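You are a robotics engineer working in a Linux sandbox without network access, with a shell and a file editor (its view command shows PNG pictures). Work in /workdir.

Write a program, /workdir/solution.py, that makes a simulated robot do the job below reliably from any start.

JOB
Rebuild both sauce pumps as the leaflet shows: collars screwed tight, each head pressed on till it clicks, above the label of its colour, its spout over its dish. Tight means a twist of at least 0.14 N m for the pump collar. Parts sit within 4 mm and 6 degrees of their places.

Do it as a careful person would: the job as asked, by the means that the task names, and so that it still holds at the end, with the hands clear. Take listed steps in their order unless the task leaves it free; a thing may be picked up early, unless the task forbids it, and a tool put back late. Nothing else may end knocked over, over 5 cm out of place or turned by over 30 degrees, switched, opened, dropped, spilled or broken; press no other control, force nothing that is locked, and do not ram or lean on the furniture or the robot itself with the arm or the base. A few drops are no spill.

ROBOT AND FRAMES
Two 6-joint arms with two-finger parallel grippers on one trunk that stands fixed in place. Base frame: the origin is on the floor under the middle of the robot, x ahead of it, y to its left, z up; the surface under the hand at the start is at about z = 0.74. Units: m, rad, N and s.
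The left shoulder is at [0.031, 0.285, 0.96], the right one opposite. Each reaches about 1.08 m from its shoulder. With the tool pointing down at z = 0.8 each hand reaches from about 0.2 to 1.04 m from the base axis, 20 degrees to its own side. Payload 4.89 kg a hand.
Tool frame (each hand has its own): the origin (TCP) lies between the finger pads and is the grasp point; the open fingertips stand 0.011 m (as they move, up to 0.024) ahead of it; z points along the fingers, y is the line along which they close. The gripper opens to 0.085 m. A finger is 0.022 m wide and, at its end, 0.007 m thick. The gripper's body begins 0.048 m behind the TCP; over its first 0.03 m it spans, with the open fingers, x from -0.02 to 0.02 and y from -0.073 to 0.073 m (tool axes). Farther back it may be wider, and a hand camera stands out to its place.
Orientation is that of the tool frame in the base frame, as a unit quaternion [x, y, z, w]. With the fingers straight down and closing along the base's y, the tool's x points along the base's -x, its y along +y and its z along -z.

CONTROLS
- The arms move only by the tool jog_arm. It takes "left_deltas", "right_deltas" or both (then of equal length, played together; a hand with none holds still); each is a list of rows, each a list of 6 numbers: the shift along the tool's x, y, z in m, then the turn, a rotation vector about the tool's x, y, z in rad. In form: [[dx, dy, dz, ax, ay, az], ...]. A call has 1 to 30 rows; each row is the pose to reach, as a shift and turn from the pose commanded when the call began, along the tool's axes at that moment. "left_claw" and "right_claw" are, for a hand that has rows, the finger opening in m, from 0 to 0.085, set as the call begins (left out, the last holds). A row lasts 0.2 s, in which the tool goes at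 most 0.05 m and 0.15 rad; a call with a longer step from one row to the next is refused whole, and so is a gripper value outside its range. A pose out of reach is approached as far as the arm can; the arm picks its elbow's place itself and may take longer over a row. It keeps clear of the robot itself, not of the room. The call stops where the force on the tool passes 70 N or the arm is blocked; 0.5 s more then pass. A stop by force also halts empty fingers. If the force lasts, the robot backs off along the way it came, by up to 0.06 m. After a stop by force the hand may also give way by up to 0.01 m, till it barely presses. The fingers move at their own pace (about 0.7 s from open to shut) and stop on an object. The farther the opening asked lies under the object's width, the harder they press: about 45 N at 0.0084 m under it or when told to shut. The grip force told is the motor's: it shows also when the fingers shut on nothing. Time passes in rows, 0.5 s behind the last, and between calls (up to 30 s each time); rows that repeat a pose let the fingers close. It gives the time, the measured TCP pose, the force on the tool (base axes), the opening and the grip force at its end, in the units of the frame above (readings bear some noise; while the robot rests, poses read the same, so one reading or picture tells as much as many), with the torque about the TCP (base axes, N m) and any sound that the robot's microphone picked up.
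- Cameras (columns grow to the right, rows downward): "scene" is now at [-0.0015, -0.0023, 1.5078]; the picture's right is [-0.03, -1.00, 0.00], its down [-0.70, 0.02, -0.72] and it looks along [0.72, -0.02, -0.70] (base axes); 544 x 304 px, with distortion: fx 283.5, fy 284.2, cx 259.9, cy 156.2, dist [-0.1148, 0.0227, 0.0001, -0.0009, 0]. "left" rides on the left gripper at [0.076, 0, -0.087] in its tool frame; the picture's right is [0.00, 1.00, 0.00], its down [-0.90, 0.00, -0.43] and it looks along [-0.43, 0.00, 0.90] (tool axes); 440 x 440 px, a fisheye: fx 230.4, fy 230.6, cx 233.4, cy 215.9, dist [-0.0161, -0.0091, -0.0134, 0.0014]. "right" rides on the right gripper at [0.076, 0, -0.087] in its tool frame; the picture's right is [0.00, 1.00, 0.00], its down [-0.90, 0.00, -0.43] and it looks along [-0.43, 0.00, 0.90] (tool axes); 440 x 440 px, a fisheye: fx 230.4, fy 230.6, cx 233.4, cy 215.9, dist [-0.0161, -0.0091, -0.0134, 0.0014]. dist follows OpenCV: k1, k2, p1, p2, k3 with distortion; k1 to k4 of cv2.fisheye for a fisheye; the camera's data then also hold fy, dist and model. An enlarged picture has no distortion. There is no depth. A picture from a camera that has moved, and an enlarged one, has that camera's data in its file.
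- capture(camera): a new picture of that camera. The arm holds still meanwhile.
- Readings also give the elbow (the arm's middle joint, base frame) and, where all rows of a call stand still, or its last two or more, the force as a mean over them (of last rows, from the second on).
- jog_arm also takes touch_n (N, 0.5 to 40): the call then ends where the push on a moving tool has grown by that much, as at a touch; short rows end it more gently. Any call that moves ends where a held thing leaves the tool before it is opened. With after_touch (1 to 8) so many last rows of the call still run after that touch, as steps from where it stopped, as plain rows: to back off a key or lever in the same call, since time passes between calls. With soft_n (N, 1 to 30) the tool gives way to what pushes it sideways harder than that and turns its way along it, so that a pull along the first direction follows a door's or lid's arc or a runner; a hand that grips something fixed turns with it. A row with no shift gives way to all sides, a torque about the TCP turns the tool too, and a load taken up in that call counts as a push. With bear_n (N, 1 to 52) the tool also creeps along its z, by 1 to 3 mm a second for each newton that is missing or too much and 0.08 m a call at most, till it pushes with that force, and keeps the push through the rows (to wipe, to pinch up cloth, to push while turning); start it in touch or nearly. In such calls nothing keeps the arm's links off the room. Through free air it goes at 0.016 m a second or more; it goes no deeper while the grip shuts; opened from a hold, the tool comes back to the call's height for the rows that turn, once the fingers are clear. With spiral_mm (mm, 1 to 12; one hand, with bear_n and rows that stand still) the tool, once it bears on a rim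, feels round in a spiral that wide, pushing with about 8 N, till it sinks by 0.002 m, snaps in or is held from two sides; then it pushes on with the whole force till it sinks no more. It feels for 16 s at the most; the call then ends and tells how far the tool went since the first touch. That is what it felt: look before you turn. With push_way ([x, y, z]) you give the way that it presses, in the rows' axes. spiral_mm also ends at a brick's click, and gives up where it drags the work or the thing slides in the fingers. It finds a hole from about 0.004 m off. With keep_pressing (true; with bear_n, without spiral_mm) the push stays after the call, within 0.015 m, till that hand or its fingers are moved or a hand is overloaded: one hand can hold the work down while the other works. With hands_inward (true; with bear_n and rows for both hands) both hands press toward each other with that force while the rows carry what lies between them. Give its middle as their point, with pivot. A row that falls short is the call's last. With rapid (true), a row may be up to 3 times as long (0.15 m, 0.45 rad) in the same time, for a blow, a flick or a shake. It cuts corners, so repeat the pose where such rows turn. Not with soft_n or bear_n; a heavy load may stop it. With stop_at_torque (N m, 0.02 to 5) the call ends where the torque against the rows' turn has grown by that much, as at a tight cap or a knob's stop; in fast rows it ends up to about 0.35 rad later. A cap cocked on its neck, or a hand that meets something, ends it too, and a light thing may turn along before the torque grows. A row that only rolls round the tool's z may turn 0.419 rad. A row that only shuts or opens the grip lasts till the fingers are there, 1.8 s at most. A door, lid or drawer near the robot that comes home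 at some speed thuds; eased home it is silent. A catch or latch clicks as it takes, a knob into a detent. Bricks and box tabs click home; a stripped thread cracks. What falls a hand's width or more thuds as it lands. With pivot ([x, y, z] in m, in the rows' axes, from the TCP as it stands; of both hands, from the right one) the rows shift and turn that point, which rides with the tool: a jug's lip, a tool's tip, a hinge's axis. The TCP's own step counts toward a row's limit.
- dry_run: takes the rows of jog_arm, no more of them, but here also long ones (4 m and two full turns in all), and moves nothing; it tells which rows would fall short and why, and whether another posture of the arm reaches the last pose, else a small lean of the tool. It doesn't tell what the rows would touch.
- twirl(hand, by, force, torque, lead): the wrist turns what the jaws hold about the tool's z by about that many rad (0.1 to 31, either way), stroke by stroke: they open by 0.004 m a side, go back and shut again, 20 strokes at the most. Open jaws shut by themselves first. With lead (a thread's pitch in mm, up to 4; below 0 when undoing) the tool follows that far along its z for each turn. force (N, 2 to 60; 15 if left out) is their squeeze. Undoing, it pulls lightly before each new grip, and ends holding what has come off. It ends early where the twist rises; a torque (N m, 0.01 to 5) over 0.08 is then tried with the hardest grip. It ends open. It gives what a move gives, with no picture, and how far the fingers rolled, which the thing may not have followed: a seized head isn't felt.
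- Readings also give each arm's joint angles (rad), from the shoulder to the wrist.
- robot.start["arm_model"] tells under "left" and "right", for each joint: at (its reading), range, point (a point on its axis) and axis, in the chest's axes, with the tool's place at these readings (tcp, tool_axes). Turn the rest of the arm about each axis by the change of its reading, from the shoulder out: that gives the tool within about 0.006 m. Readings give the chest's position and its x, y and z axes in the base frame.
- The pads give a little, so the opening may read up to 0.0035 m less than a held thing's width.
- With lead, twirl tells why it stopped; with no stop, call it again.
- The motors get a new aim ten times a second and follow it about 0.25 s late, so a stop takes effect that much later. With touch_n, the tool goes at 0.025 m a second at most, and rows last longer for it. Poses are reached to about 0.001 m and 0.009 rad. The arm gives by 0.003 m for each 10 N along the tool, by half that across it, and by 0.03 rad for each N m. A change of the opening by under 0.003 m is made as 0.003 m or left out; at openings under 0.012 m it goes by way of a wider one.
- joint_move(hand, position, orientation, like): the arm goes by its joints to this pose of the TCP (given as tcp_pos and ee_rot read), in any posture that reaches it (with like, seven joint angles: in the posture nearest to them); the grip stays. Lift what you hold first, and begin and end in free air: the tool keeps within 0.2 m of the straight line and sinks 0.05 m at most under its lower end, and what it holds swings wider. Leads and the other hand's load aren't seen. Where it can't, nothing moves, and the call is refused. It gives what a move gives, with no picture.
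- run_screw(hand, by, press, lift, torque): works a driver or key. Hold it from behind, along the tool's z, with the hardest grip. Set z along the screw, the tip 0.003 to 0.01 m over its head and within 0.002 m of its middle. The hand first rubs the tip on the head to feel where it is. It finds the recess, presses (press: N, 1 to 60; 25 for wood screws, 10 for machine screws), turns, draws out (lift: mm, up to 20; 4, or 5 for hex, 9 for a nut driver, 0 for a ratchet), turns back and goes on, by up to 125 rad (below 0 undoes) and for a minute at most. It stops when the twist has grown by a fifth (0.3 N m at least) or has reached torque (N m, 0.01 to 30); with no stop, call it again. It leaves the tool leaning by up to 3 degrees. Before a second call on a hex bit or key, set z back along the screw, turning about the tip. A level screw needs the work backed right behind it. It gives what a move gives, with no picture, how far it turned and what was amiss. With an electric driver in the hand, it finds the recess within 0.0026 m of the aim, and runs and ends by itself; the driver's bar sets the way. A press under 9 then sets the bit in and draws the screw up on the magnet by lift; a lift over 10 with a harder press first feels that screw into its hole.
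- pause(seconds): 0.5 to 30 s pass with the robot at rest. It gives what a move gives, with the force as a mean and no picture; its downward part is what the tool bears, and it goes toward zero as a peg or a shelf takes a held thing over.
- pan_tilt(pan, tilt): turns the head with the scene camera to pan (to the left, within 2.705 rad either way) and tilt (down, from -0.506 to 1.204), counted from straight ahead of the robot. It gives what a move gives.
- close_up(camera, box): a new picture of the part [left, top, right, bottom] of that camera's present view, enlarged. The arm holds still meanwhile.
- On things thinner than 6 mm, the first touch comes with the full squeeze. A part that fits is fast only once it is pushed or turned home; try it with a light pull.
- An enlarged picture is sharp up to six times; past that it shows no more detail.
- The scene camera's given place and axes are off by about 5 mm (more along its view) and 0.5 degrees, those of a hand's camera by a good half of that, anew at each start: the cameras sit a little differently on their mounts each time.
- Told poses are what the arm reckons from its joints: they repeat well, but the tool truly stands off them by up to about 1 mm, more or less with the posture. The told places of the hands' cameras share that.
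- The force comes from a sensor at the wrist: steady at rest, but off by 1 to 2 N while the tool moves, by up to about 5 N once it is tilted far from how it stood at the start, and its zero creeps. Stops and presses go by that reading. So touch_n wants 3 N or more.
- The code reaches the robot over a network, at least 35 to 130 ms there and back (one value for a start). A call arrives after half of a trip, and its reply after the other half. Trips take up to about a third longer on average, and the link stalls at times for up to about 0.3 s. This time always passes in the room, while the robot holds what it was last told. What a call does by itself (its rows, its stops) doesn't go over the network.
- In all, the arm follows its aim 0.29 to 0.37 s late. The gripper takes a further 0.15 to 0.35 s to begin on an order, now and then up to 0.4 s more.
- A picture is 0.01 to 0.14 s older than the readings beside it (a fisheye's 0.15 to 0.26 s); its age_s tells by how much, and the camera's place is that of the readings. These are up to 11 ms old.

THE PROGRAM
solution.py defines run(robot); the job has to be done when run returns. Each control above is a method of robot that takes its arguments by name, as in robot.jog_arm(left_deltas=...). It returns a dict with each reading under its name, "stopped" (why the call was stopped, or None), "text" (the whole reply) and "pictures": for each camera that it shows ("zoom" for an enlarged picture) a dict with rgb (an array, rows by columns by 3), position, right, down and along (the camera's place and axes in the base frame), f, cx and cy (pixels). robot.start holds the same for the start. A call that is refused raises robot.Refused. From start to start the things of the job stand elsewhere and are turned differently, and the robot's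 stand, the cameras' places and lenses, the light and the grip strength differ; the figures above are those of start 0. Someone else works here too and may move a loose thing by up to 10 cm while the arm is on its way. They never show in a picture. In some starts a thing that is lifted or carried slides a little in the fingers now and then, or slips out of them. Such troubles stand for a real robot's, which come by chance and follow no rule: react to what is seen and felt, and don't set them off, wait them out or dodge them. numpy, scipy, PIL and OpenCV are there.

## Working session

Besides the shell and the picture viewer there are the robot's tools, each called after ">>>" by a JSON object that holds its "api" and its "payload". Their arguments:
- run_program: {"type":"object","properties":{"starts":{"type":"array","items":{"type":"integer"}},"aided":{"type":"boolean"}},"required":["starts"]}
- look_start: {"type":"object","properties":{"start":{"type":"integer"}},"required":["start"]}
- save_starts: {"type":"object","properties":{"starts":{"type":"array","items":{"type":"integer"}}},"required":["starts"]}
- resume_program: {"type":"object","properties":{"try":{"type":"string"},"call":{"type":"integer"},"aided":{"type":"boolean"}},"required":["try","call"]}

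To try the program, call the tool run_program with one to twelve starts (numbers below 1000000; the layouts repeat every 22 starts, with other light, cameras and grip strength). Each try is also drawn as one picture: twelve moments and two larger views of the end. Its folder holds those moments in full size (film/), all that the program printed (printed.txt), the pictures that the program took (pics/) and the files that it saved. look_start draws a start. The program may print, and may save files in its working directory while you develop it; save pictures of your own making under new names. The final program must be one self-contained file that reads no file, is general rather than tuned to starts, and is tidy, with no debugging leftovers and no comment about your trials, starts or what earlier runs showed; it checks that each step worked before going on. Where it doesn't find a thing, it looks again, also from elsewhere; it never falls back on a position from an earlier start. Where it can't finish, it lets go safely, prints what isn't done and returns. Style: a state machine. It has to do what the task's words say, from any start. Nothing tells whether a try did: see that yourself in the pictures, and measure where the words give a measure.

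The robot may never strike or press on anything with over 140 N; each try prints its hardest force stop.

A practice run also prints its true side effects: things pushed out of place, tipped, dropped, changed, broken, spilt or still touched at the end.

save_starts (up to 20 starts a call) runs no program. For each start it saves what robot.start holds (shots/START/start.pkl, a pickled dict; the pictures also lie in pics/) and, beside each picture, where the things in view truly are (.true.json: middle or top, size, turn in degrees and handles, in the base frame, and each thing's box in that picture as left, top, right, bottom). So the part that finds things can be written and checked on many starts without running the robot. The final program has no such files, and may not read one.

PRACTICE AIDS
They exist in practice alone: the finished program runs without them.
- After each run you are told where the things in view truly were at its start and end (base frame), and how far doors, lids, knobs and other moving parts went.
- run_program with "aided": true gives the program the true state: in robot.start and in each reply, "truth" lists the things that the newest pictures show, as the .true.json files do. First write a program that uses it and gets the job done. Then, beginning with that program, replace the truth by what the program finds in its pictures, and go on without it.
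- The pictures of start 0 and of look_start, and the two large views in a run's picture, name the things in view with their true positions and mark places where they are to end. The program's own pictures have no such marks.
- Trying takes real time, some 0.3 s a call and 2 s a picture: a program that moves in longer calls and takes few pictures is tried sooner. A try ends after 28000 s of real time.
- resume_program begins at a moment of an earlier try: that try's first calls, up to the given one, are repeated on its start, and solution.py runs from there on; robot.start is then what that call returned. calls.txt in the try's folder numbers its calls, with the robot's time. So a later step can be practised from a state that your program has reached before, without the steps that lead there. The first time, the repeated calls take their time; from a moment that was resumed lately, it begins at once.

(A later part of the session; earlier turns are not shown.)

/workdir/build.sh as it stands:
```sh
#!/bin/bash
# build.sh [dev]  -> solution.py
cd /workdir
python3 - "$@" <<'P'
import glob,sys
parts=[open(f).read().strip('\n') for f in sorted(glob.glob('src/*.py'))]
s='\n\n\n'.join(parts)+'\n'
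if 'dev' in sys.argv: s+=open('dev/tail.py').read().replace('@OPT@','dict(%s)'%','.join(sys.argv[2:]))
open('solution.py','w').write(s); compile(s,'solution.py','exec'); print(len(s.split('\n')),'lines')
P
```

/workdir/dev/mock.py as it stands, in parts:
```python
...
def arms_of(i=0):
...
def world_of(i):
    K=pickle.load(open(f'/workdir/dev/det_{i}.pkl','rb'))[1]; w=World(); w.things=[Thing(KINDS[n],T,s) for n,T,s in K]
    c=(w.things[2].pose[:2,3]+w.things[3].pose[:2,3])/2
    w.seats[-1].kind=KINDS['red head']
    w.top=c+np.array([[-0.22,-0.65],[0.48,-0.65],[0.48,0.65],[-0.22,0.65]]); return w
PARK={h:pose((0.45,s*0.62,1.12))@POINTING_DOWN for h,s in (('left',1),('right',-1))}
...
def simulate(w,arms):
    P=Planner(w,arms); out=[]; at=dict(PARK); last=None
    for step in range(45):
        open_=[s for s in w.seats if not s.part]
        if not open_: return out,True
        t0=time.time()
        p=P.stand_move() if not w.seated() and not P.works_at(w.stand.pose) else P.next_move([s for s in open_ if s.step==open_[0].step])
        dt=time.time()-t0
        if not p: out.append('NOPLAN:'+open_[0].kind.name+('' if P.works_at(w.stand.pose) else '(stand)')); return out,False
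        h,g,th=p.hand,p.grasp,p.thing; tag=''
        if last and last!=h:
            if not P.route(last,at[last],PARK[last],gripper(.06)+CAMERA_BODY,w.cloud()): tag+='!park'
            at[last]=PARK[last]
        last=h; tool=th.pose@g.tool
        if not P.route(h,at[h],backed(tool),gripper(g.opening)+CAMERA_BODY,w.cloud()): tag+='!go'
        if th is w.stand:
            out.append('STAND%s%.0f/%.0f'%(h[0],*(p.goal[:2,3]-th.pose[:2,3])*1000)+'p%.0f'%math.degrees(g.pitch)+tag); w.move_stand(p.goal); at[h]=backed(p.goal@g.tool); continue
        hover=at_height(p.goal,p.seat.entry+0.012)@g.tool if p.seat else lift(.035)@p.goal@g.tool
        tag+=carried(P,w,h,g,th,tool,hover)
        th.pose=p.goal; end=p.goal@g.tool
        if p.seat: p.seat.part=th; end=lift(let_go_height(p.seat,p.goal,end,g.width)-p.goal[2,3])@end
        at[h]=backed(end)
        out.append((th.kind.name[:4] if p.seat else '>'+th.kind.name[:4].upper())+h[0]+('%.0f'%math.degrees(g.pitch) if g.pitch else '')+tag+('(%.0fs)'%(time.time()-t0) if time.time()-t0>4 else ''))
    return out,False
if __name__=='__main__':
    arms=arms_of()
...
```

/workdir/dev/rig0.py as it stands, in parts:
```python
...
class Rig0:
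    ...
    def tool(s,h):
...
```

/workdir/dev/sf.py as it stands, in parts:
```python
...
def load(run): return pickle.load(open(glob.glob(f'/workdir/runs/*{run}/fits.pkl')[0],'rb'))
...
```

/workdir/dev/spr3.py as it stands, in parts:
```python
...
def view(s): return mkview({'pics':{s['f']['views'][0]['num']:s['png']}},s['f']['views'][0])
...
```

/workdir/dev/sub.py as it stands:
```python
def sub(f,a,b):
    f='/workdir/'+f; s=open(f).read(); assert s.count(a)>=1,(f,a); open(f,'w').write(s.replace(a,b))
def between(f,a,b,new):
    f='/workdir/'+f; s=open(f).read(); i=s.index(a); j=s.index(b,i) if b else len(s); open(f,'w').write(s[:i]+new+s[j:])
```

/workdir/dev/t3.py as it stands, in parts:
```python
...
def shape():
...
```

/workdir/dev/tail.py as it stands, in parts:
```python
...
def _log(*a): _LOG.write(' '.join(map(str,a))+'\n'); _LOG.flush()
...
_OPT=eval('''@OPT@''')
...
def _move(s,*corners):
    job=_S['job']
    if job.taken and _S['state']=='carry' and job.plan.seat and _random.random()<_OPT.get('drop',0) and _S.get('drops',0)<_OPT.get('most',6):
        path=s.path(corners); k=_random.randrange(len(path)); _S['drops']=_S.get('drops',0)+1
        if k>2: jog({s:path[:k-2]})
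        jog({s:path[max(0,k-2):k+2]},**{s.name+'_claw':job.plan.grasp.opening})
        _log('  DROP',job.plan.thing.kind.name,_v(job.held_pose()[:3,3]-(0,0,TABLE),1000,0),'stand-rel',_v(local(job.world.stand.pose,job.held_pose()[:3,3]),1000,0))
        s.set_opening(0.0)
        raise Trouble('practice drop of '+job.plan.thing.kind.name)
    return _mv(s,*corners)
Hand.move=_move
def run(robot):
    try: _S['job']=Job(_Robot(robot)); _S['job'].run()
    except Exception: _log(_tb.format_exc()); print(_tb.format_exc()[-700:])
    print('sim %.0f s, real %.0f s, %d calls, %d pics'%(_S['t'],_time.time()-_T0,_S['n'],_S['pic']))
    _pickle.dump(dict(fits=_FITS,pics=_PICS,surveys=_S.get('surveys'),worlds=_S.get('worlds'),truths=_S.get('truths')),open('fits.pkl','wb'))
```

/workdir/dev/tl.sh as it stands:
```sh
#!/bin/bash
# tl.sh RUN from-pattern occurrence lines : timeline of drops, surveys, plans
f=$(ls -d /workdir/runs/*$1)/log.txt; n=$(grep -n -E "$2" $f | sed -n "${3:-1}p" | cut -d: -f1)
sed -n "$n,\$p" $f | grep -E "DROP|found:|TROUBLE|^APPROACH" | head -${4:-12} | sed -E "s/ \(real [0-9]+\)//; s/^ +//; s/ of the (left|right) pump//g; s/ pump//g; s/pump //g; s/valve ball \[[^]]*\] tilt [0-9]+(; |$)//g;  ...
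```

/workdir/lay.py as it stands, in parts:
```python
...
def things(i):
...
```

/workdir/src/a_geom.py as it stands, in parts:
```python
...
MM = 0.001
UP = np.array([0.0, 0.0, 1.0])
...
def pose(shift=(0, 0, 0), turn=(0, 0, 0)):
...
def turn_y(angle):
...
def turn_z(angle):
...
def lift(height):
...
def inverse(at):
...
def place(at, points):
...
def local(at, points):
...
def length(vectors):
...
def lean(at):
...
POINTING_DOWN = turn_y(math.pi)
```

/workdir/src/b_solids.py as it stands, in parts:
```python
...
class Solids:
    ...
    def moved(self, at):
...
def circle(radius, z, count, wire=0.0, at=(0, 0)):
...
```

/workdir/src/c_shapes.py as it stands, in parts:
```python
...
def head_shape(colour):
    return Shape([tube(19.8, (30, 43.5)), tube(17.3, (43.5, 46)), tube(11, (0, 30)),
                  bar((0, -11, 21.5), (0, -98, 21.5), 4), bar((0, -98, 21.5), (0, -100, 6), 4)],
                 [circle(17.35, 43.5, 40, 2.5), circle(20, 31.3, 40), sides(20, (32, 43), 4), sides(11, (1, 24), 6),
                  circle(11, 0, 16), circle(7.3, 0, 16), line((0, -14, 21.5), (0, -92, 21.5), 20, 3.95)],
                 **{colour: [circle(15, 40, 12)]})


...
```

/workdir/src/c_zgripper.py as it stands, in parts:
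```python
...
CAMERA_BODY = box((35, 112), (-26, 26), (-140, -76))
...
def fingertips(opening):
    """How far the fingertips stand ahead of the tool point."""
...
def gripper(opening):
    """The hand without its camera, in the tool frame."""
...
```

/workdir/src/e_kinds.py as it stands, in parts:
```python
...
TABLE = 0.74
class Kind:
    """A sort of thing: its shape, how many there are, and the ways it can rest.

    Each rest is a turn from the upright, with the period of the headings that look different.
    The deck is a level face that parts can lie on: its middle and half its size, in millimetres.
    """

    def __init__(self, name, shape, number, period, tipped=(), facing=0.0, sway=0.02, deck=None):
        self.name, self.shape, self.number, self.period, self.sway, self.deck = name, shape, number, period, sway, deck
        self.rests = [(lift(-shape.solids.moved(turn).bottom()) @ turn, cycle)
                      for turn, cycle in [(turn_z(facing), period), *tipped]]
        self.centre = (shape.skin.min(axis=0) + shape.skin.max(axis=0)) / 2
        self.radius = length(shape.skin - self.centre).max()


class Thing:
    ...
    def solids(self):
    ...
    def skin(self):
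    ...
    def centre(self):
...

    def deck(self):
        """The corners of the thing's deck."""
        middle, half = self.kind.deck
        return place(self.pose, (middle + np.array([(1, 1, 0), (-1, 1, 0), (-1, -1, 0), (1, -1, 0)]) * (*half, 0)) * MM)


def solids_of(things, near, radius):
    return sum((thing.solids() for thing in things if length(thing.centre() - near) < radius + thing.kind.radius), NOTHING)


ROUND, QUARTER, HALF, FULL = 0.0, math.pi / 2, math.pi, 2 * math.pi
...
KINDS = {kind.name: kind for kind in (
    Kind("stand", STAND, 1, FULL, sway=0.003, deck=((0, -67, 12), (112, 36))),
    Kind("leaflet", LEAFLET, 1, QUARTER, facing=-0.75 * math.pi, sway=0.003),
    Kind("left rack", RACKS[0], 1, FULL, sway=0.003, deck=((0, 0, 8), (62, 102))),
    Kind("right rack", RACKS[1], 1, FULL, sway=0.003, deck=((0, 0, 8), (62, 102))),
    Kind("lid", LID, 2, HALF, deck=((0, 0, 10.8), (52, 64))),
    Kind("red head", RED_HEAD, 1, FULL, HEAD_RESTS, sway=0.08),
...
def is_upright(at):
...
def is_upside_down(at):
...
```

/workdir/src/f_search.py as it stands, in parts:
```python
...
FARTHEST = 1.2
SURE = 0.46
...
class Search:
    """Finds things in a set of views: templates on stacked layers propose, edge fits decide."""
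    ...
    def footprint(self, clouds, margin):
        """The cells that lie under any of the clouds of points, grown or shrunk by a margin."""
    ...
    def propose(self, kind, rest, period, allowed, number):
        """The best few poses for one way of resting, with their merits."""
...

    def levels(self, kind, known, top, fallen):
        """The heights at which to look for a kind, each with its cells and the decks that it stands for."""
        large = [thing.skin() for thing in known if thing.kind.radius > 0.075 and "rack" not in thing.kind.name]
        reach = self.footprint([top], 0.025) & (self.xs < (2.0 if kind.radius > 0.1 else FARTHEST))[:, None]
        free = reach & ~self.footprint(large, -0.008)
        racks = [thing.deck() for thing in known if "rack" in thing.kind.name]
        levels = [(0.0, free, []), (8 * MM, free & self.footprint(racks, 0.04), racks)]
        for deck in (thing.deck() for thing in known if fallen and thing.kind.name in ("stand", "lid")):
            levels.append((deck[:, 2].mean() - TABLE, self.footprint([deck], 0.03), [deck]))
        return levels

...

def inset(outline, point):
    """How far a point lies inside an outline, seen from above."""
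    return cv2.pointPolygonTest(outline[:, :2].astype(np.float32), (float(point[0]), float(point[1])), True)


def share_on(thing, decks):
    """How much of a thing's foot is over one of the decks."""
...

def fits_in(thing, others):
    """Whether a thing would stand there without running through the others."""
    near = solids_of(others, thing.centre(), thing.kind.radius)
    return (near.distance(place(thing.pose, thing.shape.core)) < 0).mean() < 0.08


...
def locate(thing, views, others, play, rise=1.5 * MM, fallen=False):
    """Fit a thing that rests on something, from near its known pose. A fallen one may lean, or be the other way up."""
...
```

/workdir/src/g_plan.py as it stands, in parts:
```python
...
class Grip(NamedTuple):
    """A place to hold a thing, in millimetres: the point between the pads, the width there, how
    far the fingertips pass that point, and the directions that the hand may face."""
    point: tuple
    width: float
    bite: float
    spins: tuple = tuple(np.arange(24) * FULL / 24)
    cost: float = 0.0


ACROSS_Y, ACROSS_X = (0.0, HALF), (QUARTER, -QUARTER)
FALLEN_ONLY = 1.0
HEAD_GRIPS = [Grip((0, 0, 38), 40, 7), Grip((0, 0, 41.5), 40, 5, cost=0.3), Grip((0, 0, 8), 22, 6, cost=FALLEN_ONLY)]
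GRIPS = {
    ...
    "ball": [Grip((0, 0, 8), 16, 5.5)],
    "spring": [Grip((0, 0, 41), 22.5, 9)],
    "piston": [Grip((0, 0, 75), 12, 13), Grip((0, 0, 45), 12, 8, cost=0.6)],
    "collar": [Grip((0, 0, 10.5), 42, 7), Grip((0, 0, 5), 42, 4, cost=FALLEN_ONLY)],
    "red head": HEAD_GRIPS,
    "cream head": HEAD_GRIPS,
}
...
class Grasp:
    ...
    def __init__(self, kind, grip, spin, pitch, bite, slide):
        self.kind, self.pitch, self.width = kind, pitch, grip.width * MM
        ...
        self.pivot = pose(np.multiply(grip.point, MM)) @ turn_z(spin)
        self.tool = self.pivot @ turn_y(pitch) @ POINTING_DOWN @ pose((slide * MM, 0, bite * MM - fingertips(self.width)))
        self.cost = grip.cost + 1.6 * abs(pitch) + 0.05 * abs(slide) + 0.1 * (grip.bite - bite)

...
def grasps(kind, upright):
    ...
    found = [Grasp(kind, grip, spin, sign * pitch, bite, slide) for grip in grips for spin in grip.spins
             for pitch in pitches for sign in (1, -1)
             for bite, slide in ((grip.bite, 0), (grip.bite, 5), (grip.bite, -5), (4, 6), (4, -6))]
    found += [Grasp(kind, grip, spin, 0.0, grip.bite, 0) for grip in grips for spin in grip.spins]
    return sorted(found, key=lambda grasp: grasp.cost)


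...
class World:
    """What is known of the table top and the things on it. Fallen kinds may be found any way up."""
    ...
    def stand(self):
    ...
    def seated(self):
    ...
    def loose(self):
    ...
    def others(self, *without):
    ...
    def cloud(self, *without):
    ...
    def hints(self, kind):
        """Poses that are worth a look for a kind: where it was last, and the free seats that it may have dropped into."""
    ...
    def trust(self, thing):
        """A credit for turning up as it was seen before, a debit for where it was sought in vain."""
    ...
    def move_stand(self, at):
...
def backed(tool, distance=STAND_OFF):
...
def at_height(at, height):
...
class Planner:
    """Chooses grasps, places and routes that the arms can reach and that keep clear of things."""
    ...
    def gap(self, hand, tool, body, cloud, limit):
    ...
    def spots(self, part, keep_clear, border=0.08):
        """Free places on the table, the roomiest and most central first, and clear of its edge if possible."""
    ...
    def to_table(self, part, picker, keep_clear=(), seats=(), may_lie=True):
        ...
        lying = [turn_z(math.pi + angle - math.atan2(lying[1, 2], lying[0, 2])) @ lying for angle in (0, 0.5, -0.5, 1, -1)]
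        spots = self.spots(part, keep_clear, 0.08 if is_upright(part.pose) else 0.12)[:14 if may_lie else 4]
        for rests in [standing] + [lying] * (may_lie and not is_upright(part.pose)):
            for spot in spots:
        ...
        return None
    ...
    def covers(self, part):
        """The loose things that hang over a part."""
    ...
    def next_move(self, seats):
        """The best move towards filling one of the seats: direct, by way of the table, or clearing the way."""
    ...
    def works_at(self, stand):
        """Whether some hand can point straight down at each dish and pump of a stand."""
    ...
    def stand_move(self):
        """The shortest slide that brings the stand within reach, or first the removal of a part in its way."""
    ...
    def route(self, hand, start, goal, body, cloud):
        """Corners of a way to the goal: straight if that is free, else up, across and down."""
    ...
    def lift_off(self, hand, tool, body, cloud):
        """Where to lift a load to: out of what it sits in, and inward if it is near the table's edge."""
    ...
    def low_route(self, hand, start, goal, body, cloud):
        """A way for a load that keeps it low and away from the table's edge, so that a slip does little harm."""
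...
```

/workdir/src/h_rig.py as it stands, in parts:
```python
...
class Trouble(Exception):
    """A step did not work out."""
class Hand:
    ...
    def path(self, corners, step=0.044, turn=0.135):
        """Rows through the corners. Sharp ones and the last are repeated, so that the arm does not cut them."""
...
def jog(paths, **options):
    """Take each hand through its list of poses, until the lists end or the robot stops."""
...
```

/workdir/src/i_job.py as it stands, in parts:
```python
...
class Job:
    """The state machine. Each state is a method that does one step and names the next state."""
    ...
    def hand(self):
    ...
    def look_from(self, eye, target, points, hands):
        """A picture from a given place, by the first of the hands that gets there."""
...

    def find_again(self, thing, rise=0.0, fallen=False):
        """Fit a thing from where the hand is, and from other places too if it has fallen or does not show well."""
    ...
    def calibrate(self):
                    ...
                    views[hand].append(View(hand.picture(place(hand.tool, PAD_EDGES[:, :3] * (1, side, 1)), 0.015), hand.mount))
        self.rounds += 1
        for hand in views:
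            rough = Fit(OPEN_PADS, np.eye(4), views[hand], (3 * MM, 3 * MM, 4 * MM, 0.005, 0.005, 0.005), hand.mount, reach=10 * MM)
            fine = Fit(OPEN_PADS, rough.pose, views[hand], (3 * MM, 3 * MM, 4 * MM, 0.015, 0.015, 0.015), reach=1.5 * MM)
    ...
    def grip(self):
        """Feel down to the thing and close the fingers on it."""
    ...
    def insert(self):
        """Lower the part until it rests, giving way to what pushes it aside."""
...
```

```bash
cd /workdir && cat > /tmp/e4.py <<'EOF'
import sys; sys.path.insert(0,'/workdir/dev')
from sub import *
S='src/f_search.py'; K='src/e_kinds.py'; G='src/g_plan.py'; J='src/i_job.py'
between(S,'    def levels(self','def inset(','''    def proposals(self, kind, rest, period, known, number, world):
        """Likely poses for one way of resting: on the table, on a rack, and for a fallen kind on any deck or just over it."""
        fallen, overhang = kind in world.fallen, 5 * MM if is_upright(rest) else -5 * MM
        reach = self.footprint([world.top], 0.025 if is_upright(rest) else -6 * MM)
        reach &= (self.xs < (2.0 if kind.radius > 0.1 else FARTHEST))[:, None]
        large = [thing.skin() for thing in known if thing.kind.radius > 0.075 and "rack" not in thing.kind.name]
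        free = reach & ~self.footprint(large, -0.008)
        racks = [deck for thing in known if "rack" in thing.kind.name for deck in thing.decks()]

        def on_level(height, allowed, decks):
            return [thing for thing in self.propose(kind, lift(height) @ rest, period, allowed, 20)
                    if inset(world.top, thing.centre()) > -overhang and fits_in(thing, known, 0.35 if fallen else 0.08)
                    and (share_on(thing, decks) > 0.05 if decks else share_on(thing, racks) < 0.7)][:2 + number]

        low = on_level(0.0, free, []) + on_level(8 * MM, free & self.footprint(racks, 0.04), racks)
        high = [thing for other in known if fallen for deck in other.decks() for rise in (0.0, 10 * MM)
                for thing in on_level(deck[:, 2].mean() - TABLE + rise, self.footprint([deck], 0.03), [deck])[:1]]
        return low + sorted(high, key=lambda thing: -thing.score)[:4]

    def confirm(self, proposal, known, world):
        """The proposed thing after a fit to the views. A hint has no merit of its own, and may sit in a seat."""
        fallen = proposal.kind in world.fallen
        views = [view for view in self.views if view.covers(proposal.skin()[::7]).mean() > 0.3]
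        fit = locate(proposal, views, known, 3 * MM, fallen=fallen)
        score = fit.score if proposal.score is None else (fit.score + proposal.score) / 2
        thing = Thing(proposal.kind, fit.pose, score + world.trust(proposal))
        return [thing] if proposal.score is None or fits_in(thing, known, 0.3 if fallen else 0.08) else []

    def find(self, kind, known, number, world):
        """Up to that many things of a kind, best first, that take no known thing's place."""
        fallen = kind in world.fallen
        candidates = [thing for at in world.hints(kind) * fallen for thing in self.confirm(Thing(kind, at, None), known, world)]
        for rest, period in (rest for rest in kind.rests if fallen or not is_upside_down(rest[0])):
            for proposal in self.proposals(kind, rest, period, known, number, world):
                candidates += self.confirm(proposal, known, world)
            found = []
            for thing in sorted(candidates, key=lambda thing: -thing.score):
                if len(found) < number and fits_in(thing, found, 0.08):
                    found.append(thing)
            if len(found) == number and found[-1].score > SURE and not fallen:
                break
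        return found


''')
sub(S,'def fits_in(thing, others):\n    """Whether a thing would stand there without running through the others."""','def fits_in(thing, others, share):\n    """Whether no more than a share of a thing would run through the others."""')
sub(S,'.mean() < 0.08\n','.mean() < share\n')
sub(S,'candidates = [thing for at in world.hints(kind) * fallen for thing in self.confirm(Thing(kind, at, None), known, world)]','hints = [Thing(kind, at, None) for at in world.hints(kind)] if fallen else []\n        candidates, found = [thing for hint in hints for thing in self.confirm(hint, known, world)], []')
sub(K,'The deck is a level face','Each deck is a level face')
sub(K,'sway=0.02, deck=None):','sway=0.02, decks=()):')
sub(K,'self.sway, self.deck = name, shape, number, period, sway, deck','self.sway, self.decks = name, shape, number, period, sway, decks')
between(K,'    def deck(self):','def solids_of','''    def decks(self):
        """The corners of each of the thing's decks."""
        corners = np.array([(1, 1, 0), (-1, 1, 0), (-1, -1, 0), (1, -1, 0)])
        return [place(self.pose, (middle + corners * (*half, 0)) * MM) for middle, half in self.kind.decks]


''')
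sub(K,'deck=((0, -67, 12), (112, 36))','decks=[((0, -67, 12), (112, 36)), ((0, 36, 105), (112, 67))]')
sub(K,'deck=((0, 0, 8), (62, 102))','decks=[((0, 0, 8), (62, 102))]')
sub(K,'deck=((0, 0, 10.8), (52, 64))','decks=[((0, 0, 10.8), (52, 64))]')
sub('src/c_shapes.py','[circle(15, 40, 12)]','[circle(16, 37, 12)]')
# end grips
sub(G,'''    far the fingertips pass that point, and the directions that the hand may face."""''','''    far the fingertips pass that point, and the directions that the hand may face. The pads close
    across the thing's axis, or else on its two ends."""''')
sub(G,'''    cost: float = 0.0


ACROSS''','''    cost: float = 0.0
    on_ends: bool = False


ACROSS''')
sub(G,'Grip((0, 0, 8), 22, 6, cost=FALLEN_ONLY)]','Grip((0, 0, 8), 22, 6, cost=FALLEN_ONLY),\n              Grip((0, 0, 23), 46, 7, cost=FALLEN_ONLY, on_ends=True)]')
sub(G,'"spring": [Grip((0, 0, 41), 22.5, 9)],','"spring": [Grip((0, 0, 41), 22.5, 9), Grip((0, 0, 25), 50, 6, cost=FALLEN_ONLY, on_ends=True)],')
sub(G,'Grip((0, 0, 5), 42, 4, cost=FALLEN_ONLY)],','Grip((0, 0, 5), 42, 4, cost=FALLEN_ONLY),\n               Grip((0, 0, 8.7), 17.4, 8, cost=FALLEN_ONLY, on_ends=True)],')
sub(G,'''        self.tool = self.pivot @ turn_y(pitch) @ POINTING_DOWN @ pose((slide * MM, 0, bite * MM - fingertips(self.width)))
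''','''        self.tool = (self.pivot @ turn_y(pitch) @ POINTING_DOWN @ turn_z(QUARTER * grip.on_ends)
                     @ pose((slide * MM, 0, bite * MM - fingertips(self.width))))
''')
sub(G,'for pitch in pitches for sign in (1, -1)\n','for pitch in ((QUARTER,) if grip.on_ends else pitches) for sign in (1, -1)\n')
sub(G,'for grip in grips for spin in grip.spins]\n    return sorted','for grip in grips if not grip.on_ends for spin in grip.spins]\n    return sorted')
sub(G,'''        spots = self.spots(part, keep_clear, 0.08 if is_upright(part.pose) else 0.12)[:14 if may_lie else 4]
''','''        spots = [spot for spot in self.spots(part, keep_clear, 0.08 if is_upright(part.pose) else 0.12)
                 if length(spot - part.pose[:2, 3]) > 0.04 or not is_upright(part.pose)][:14 if may_lie else 4]
''')
sub(J,'''        self.rounds += 1
        search = Search(''','''        self.rounds += 1
        views += self.look_round(world.stand) if world.fallen else []
        search = Search(''')
sub(J,'''    def find_again(self''','''    def look_round(self, stand):
        """Views from above of what may lie on, beside or behind the stand."""
        views = []
        for dx, dy in ((0.15, 0.1), (0.15, -0.1), (-0.05, -0.15), (-0.05, 0.15)):
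            target = np.array([*stand.centre()[:2] + (dx, dy), TABLE])
            hands = sorted(self.hands.values(), key=lambda hand: length(hand.arm.base - target))
            views.append(self.look_from(target + 0.4 * UP, target - (dx / 2, dy / 2, 0), place(pose(target), circle(170, 0, 8)[:, :3]), hands))
        return [view for view in views if view]

    def find_again(self''')
EOF
python /tmp/e4.py; cd dev; export OMP_NUM_THREADS=1; (python srch.py 017_start11 7 "red head"; python srch.py 017_start11 8 "red head";python srch.py 017_start11 10 "red head"; python srch.py 017_start11 -1 "red head") & (python srch.py 017_start36 4 lid; python srch.py 017_start19 4 barrel; python pl.py 017_start28 9); wait
```

```text
lid 2s [826.  85. 753.] lean 0 0.62; [ 820. -168.  858.] lean 0 0.48; [ 741. -500.  760.] lean 0 0.27; [828. 191. 760.] lean 0 0.25
   true [(array([826.,  86., 753.]), 0), (array([ 820., -169.,  858.]), 0)]
red head 4s [690.  -6. 763.] lean 178 0.43; [1094. -746.  763.] lean 3 0.31; [1053. -746.  763.] lean 3 0.29
   true []
red head 5s [682. -32. 763.] lean 180 0.47; [1003. -750.  763.] lean 1 0.34; [ 697. -750.  763.] lean 2 0.31
   true []
barrel 12s [748. 316. 776.] lean 97 0.38; [1100.  155.  756.] lean 86 0.36; [1089. -105.  757.] lean 88 0.34; [ 708. -102.  906.] lean 180 0.33
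   true [(array([800., -13., 910.]), 0), (array([744., -85., 822.]), 0)]
spring [1056. -307.  751.] [-0.52  0.85  0.  ] 2 [('r', 90)]
('spring', 'right', 90.0, None, array([ 0.72, -0.13,  0.75]), 1.5695239134883363, np.float64(4.0531512980335105)) 0.41693854331970215
red head 5s [727.  99. 763.] lean 179 0.44; [1095. -747.  763.] lean 1 0.29; [1057. -748.  763.] lean 1 0.28
   true []
red head 3s [ 712. -170.  769.] lean 54 0.50; [ 780. -127.  779.] lean 74 0.36; [ 932. -744.  763.] lean 4 0.32
   true []
```

```bash
cd /workdir/dev && cat > mockany.py <<'EOF'
"""mockany.py SEED N where [cases]: fallen parts near the stand / home / on lids"""
from mock import *
arms=arms_of(); where=sys.argv[3]; only=sys.argv[4:]
def stage(i,step):
    w=world_of(i); P=Planner(w,arms)
    while not P.works_at(w.stand.pose):
        p=P.stand_move()
        if p.thing is w.stand: w.move_stand(p.goal)
        else: p.thing.pose=p.goal
    for s in w.seats:
        if s.step<step:
            s.part=next(t for t in w.loose() if t.kind is s.kind); s.part.pose=at_height(w.stand.pose@s.offset,s.home)
    return [(t.kind.name,t.pose) for t in w.things],[w.things.index(s.part) if s.part else None for s in w.seats],w.top
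def staged(i,step):
    f=f'/tmp/stage_{i}_{step}.pkl'
    try: T,S,top=pickle.load(open(f,'rb'))
    except Exception: T,S,top=stage(i,step); pickle.dump((T,S,top),open(f,'wb'))
    w=World(); w.things=[Thing(KINDS[n],at,1) for n,at in T]; w.top=top; w.seats[-1].kind=KINDS['red head']
    for s,k in zip(w.seats,S): s.part=None if k is None else w.things[k]; s.done=k is not None
    return w,Planner(w,arms)
def case(n):
    rng=np.random.default_rng([int(sys.argv[1]),n])
    i=rng.integers(20); name,step=[('barrel',4),('piston',7),('cream head',9)][rng.integers(3)]
    w,P=staged(i,step); part=rng.choice([t for t in w.loose() if t.kind.name==name]); home=part.pose[:3,3].copy(); cloud=w.cloud(part)
    for _ in range(2000):
        rest=part.kind.rests[1+rng.integers(len(part.kind.rests)-1)][0] if 'head' in name else part.kind.rests[1][0]
        c=home[:2]+rng.normal(size=2)*.03 if where=='home' else place(w.stand.pose,(*rng.uniform(-.2,.2,2),0))[:2] if where=='near' else place(w.stand.pose,(rng.uniform(-.1,.1),rng.uniform(-.02,.09),0))[:2]
        at=turn_z(rng.uniform(0,FULL))@rest; at=pose((*(c-place(at,part.kind.centre)[:2]),TABLE))@at
        for h in (.109,) if where=='lid' else (0,.008,.012):
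            part.pose=lift(h+.0005)@at
            if part.solids().gap(cloud,.002)>=0.0002 and w.stand.solids().gap(part.skin(),.002)>0 and inset(w.top,part.centre())>.01: return i,step,w,P,part
def solve(step,w,P,part):
    out=[]; others=[t for t in w.loose() if t.kind is part.kind and t is not part]
    for k in range(8):
        open_=[s for s in w.seats if not s.part and s.step==step]
        if part in w.seated(): return out,True
        p=P.next_move(open_)
        if not p: return out+['NOPLAN'],False
        h,g,th=p.hand,p.grasp,p.thing; tool=th.pose@g.tool; tag=''
        if not P.route(h,PARK[h],backed(tool),gripper(g.opening)+CAMERA_BODY,w.cloud()): tag+='!go'
        if not g.width: out.append('drag'+th.kind.name[:4]+h[0]+'%.0f/%.0f'%tuple((p.goal-th.pose)[:2,3]*1000)+tag); th.pose=p.goal; continue
        hover=at_height(p.goal,p.seat.entry+0.012)@g.tool if p.seat else lift(.022)@p.goal@g.tool
        body=gripper(g.width)+CAMERA_BODY+th.shape.solids.moved(inverse(g.tool)); up=P.lift_off(h,tool,body,w.cloud(th))
        if th is part and not (P.route(h,up,hover,body,w.cloud(th)) or P.low_route(h,up,hover,body,w.cloud(th))): tag+='!carry'
        if is_upside_down(th.pose) and not p.seat:
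            tag+='T%.0f'%math.degrees(lean(p.goal)); a=math.atan2(p.goal[1,2],p.goal[0,2]); r=th.kind.rests[0 if th.kind.period==ROUND else 1][0]
            r=turn_z(a-math.atan2(r[1,2],r[0,2]))@r; th.pose=pose((*(place(p.goal,th.kind.centre)-place(r,th.kind.centre))[:2],TABLE))@r
        else: th.pose=p.goal
        if p.seat: p.seat.part=th
        out.append(('' if p.seat else '>' if lean(p.goal)<.5 else '_')+th.kind.name[:4]+h[0]+'%.0f'%math.degrees(g.pitch)+tag)
    return out,False
if __name__=='__main__':
  bad=0
  for n in range(int(sys.argv[2])):
    if only and str(n) not in only: continue
    i,step,w,P,part=case(n); t0=time.time(); c=part.centre(); rel=inverse(w.stand.pose)@part.pose; l=lean(part.pose); hd=math.degrees(math.atan2(part.pose[1,2],part.pose[0,2]))
    d='%s %s hd%.0f lean%.0f rel %s hd%.0f'%(part.kind.name,(c*1000).round(),hd,math.degrees(l),(local(w.stand.pose,c)[:2]*1000).round(),math.degrees(math.atan2(rel[1,2],rel[0,2])))
    out,ok=solve(step,w,P,part); bad+=not ok
    if only or not ok or '!' in ''.join(out) or time.time()-t0>40: print(n,i,d,'OK' if ok else 'FAIL','%.0fs'%(time.time()-t0),' '.join(out),flush=True)
  print(where,'failed',bad,'of',sys.argv[2])
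EOF
export OMP_NUM_THREADS=1; (timeout 570 python mockany.py 1 30 near > /tmp/near.txt 2>&1 &  timeout 570 python mockany.py 2 40 home > /tmp/home.txt 2>&1; wait); cut -c1-170 /tmp/near.txt /tmp/home.txt
```

```text
2 12 piston [ 857. -186.  750.] hd-173 lean94 rel [  65. -118.] hd-177 FAIL 1s pistr0 NOPLAN
3 8 barrel [962.  50. 758.] hd-59 lean88 rel [-18. 165.] hd23 FAIL 2s barrr-10 NOPLAN
4 12 piston [952. -53. 750.] hd-59 lean94 rel [169.   8.] hd-63 FAIL 1s pistl0 NOPLAN
12 17 cream head [710. 198. 764.] hd-143 lean180 rel [-185. -114.] hd150 OK 7s red r-10 _crear126T80 creal-30!go
15 5 cream head [987. -74. 758.] hd-74 lean74 rel [ 88. 190.] hd22 FAIL 1s red r-10 NOPLAN
19 2 piston [1011.   95.  750.] hd-165 lean94 rel [  94. -195.] hd110 FAIL 1s pistl-20 NOPLAN
near failed 5 of 30
9 18 piston [1066. -358.  750.] hd66 lean94 rel [-246.  436.] hd-121 FAIL 1s pistl-10 NOPLAN
home failed 1 of 40
```

```bash
cd /workdir && python - <<'EOF'
import sys; sys.path.insert(0,'/workdir/dev')
from sub import *
T='dev/tail.py'
between(T,"    if job.taken and _S['state']=='carry'","        _log('  DROP'","""    at_lift=_S['state']=='grip'; far=length(corners[-1][:3,3]-s.tool[:3,3])>.1
    if job.taken and s is job.hand and any(k in job.plan.thing.kind.name for k in _OPT.get('kinds',('',))) and _S.get('drops',0)<_OPT.get('most',6) and _random.random()<(_OPT.get('lift',0) if at_lift else _OPT.get('drop',0) if far and _S['state'] in('carry','aim') else 0):
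        path=s.path(corners); k=len(path) if at_lift else _random.randrange(len(path)); _S['drops']=_S.get('drops',0)+1
        if k>2: jog({s:path[:k-2]})
        jog({s:path[max(0,k-2):k+2]},**{s.name+'_claw':job.plan.grasp.opening})
""")
sub(T,"        raise Trouble('practice drop of '+job.plan.thing.kind.name)","        raise Trouble('drop '+job.plan.thing.kind.name)")
sub(T,"def run(robot):\n","""def _complain(s,t): _log('  ?? SETBACK',t); _S.setdefault('said',[]).append(str(t)[:44].replace('the ','')); s.troubles+=1
Job.complain=_complain
import builtins as _b
def print(*a): _b.print(*[str(x)[:110] for x in a]) if not str(a[0]).startswith('Traceback') else _b.print(*a)
def run(robot):
""")
sub(T,"print(_tb.format_exc()[-700:])","_b.print(_tb.format_exc()[-700:])")
sub(T,"    print('sim %.0f s","    _b.print('; '.join(k+('' if n==1 else ' x%d'%n) for k,n in ((k,len(list(g))) for k,g in itertools.groupby(_S.get('said',[])))))\n    print('sim %.0f s")
EOF
./build.sh dev "lift=0.3" "drop=0.2" "most=7" "kinds=('barrel','piston','head')"
```

```text
2113 lines
```

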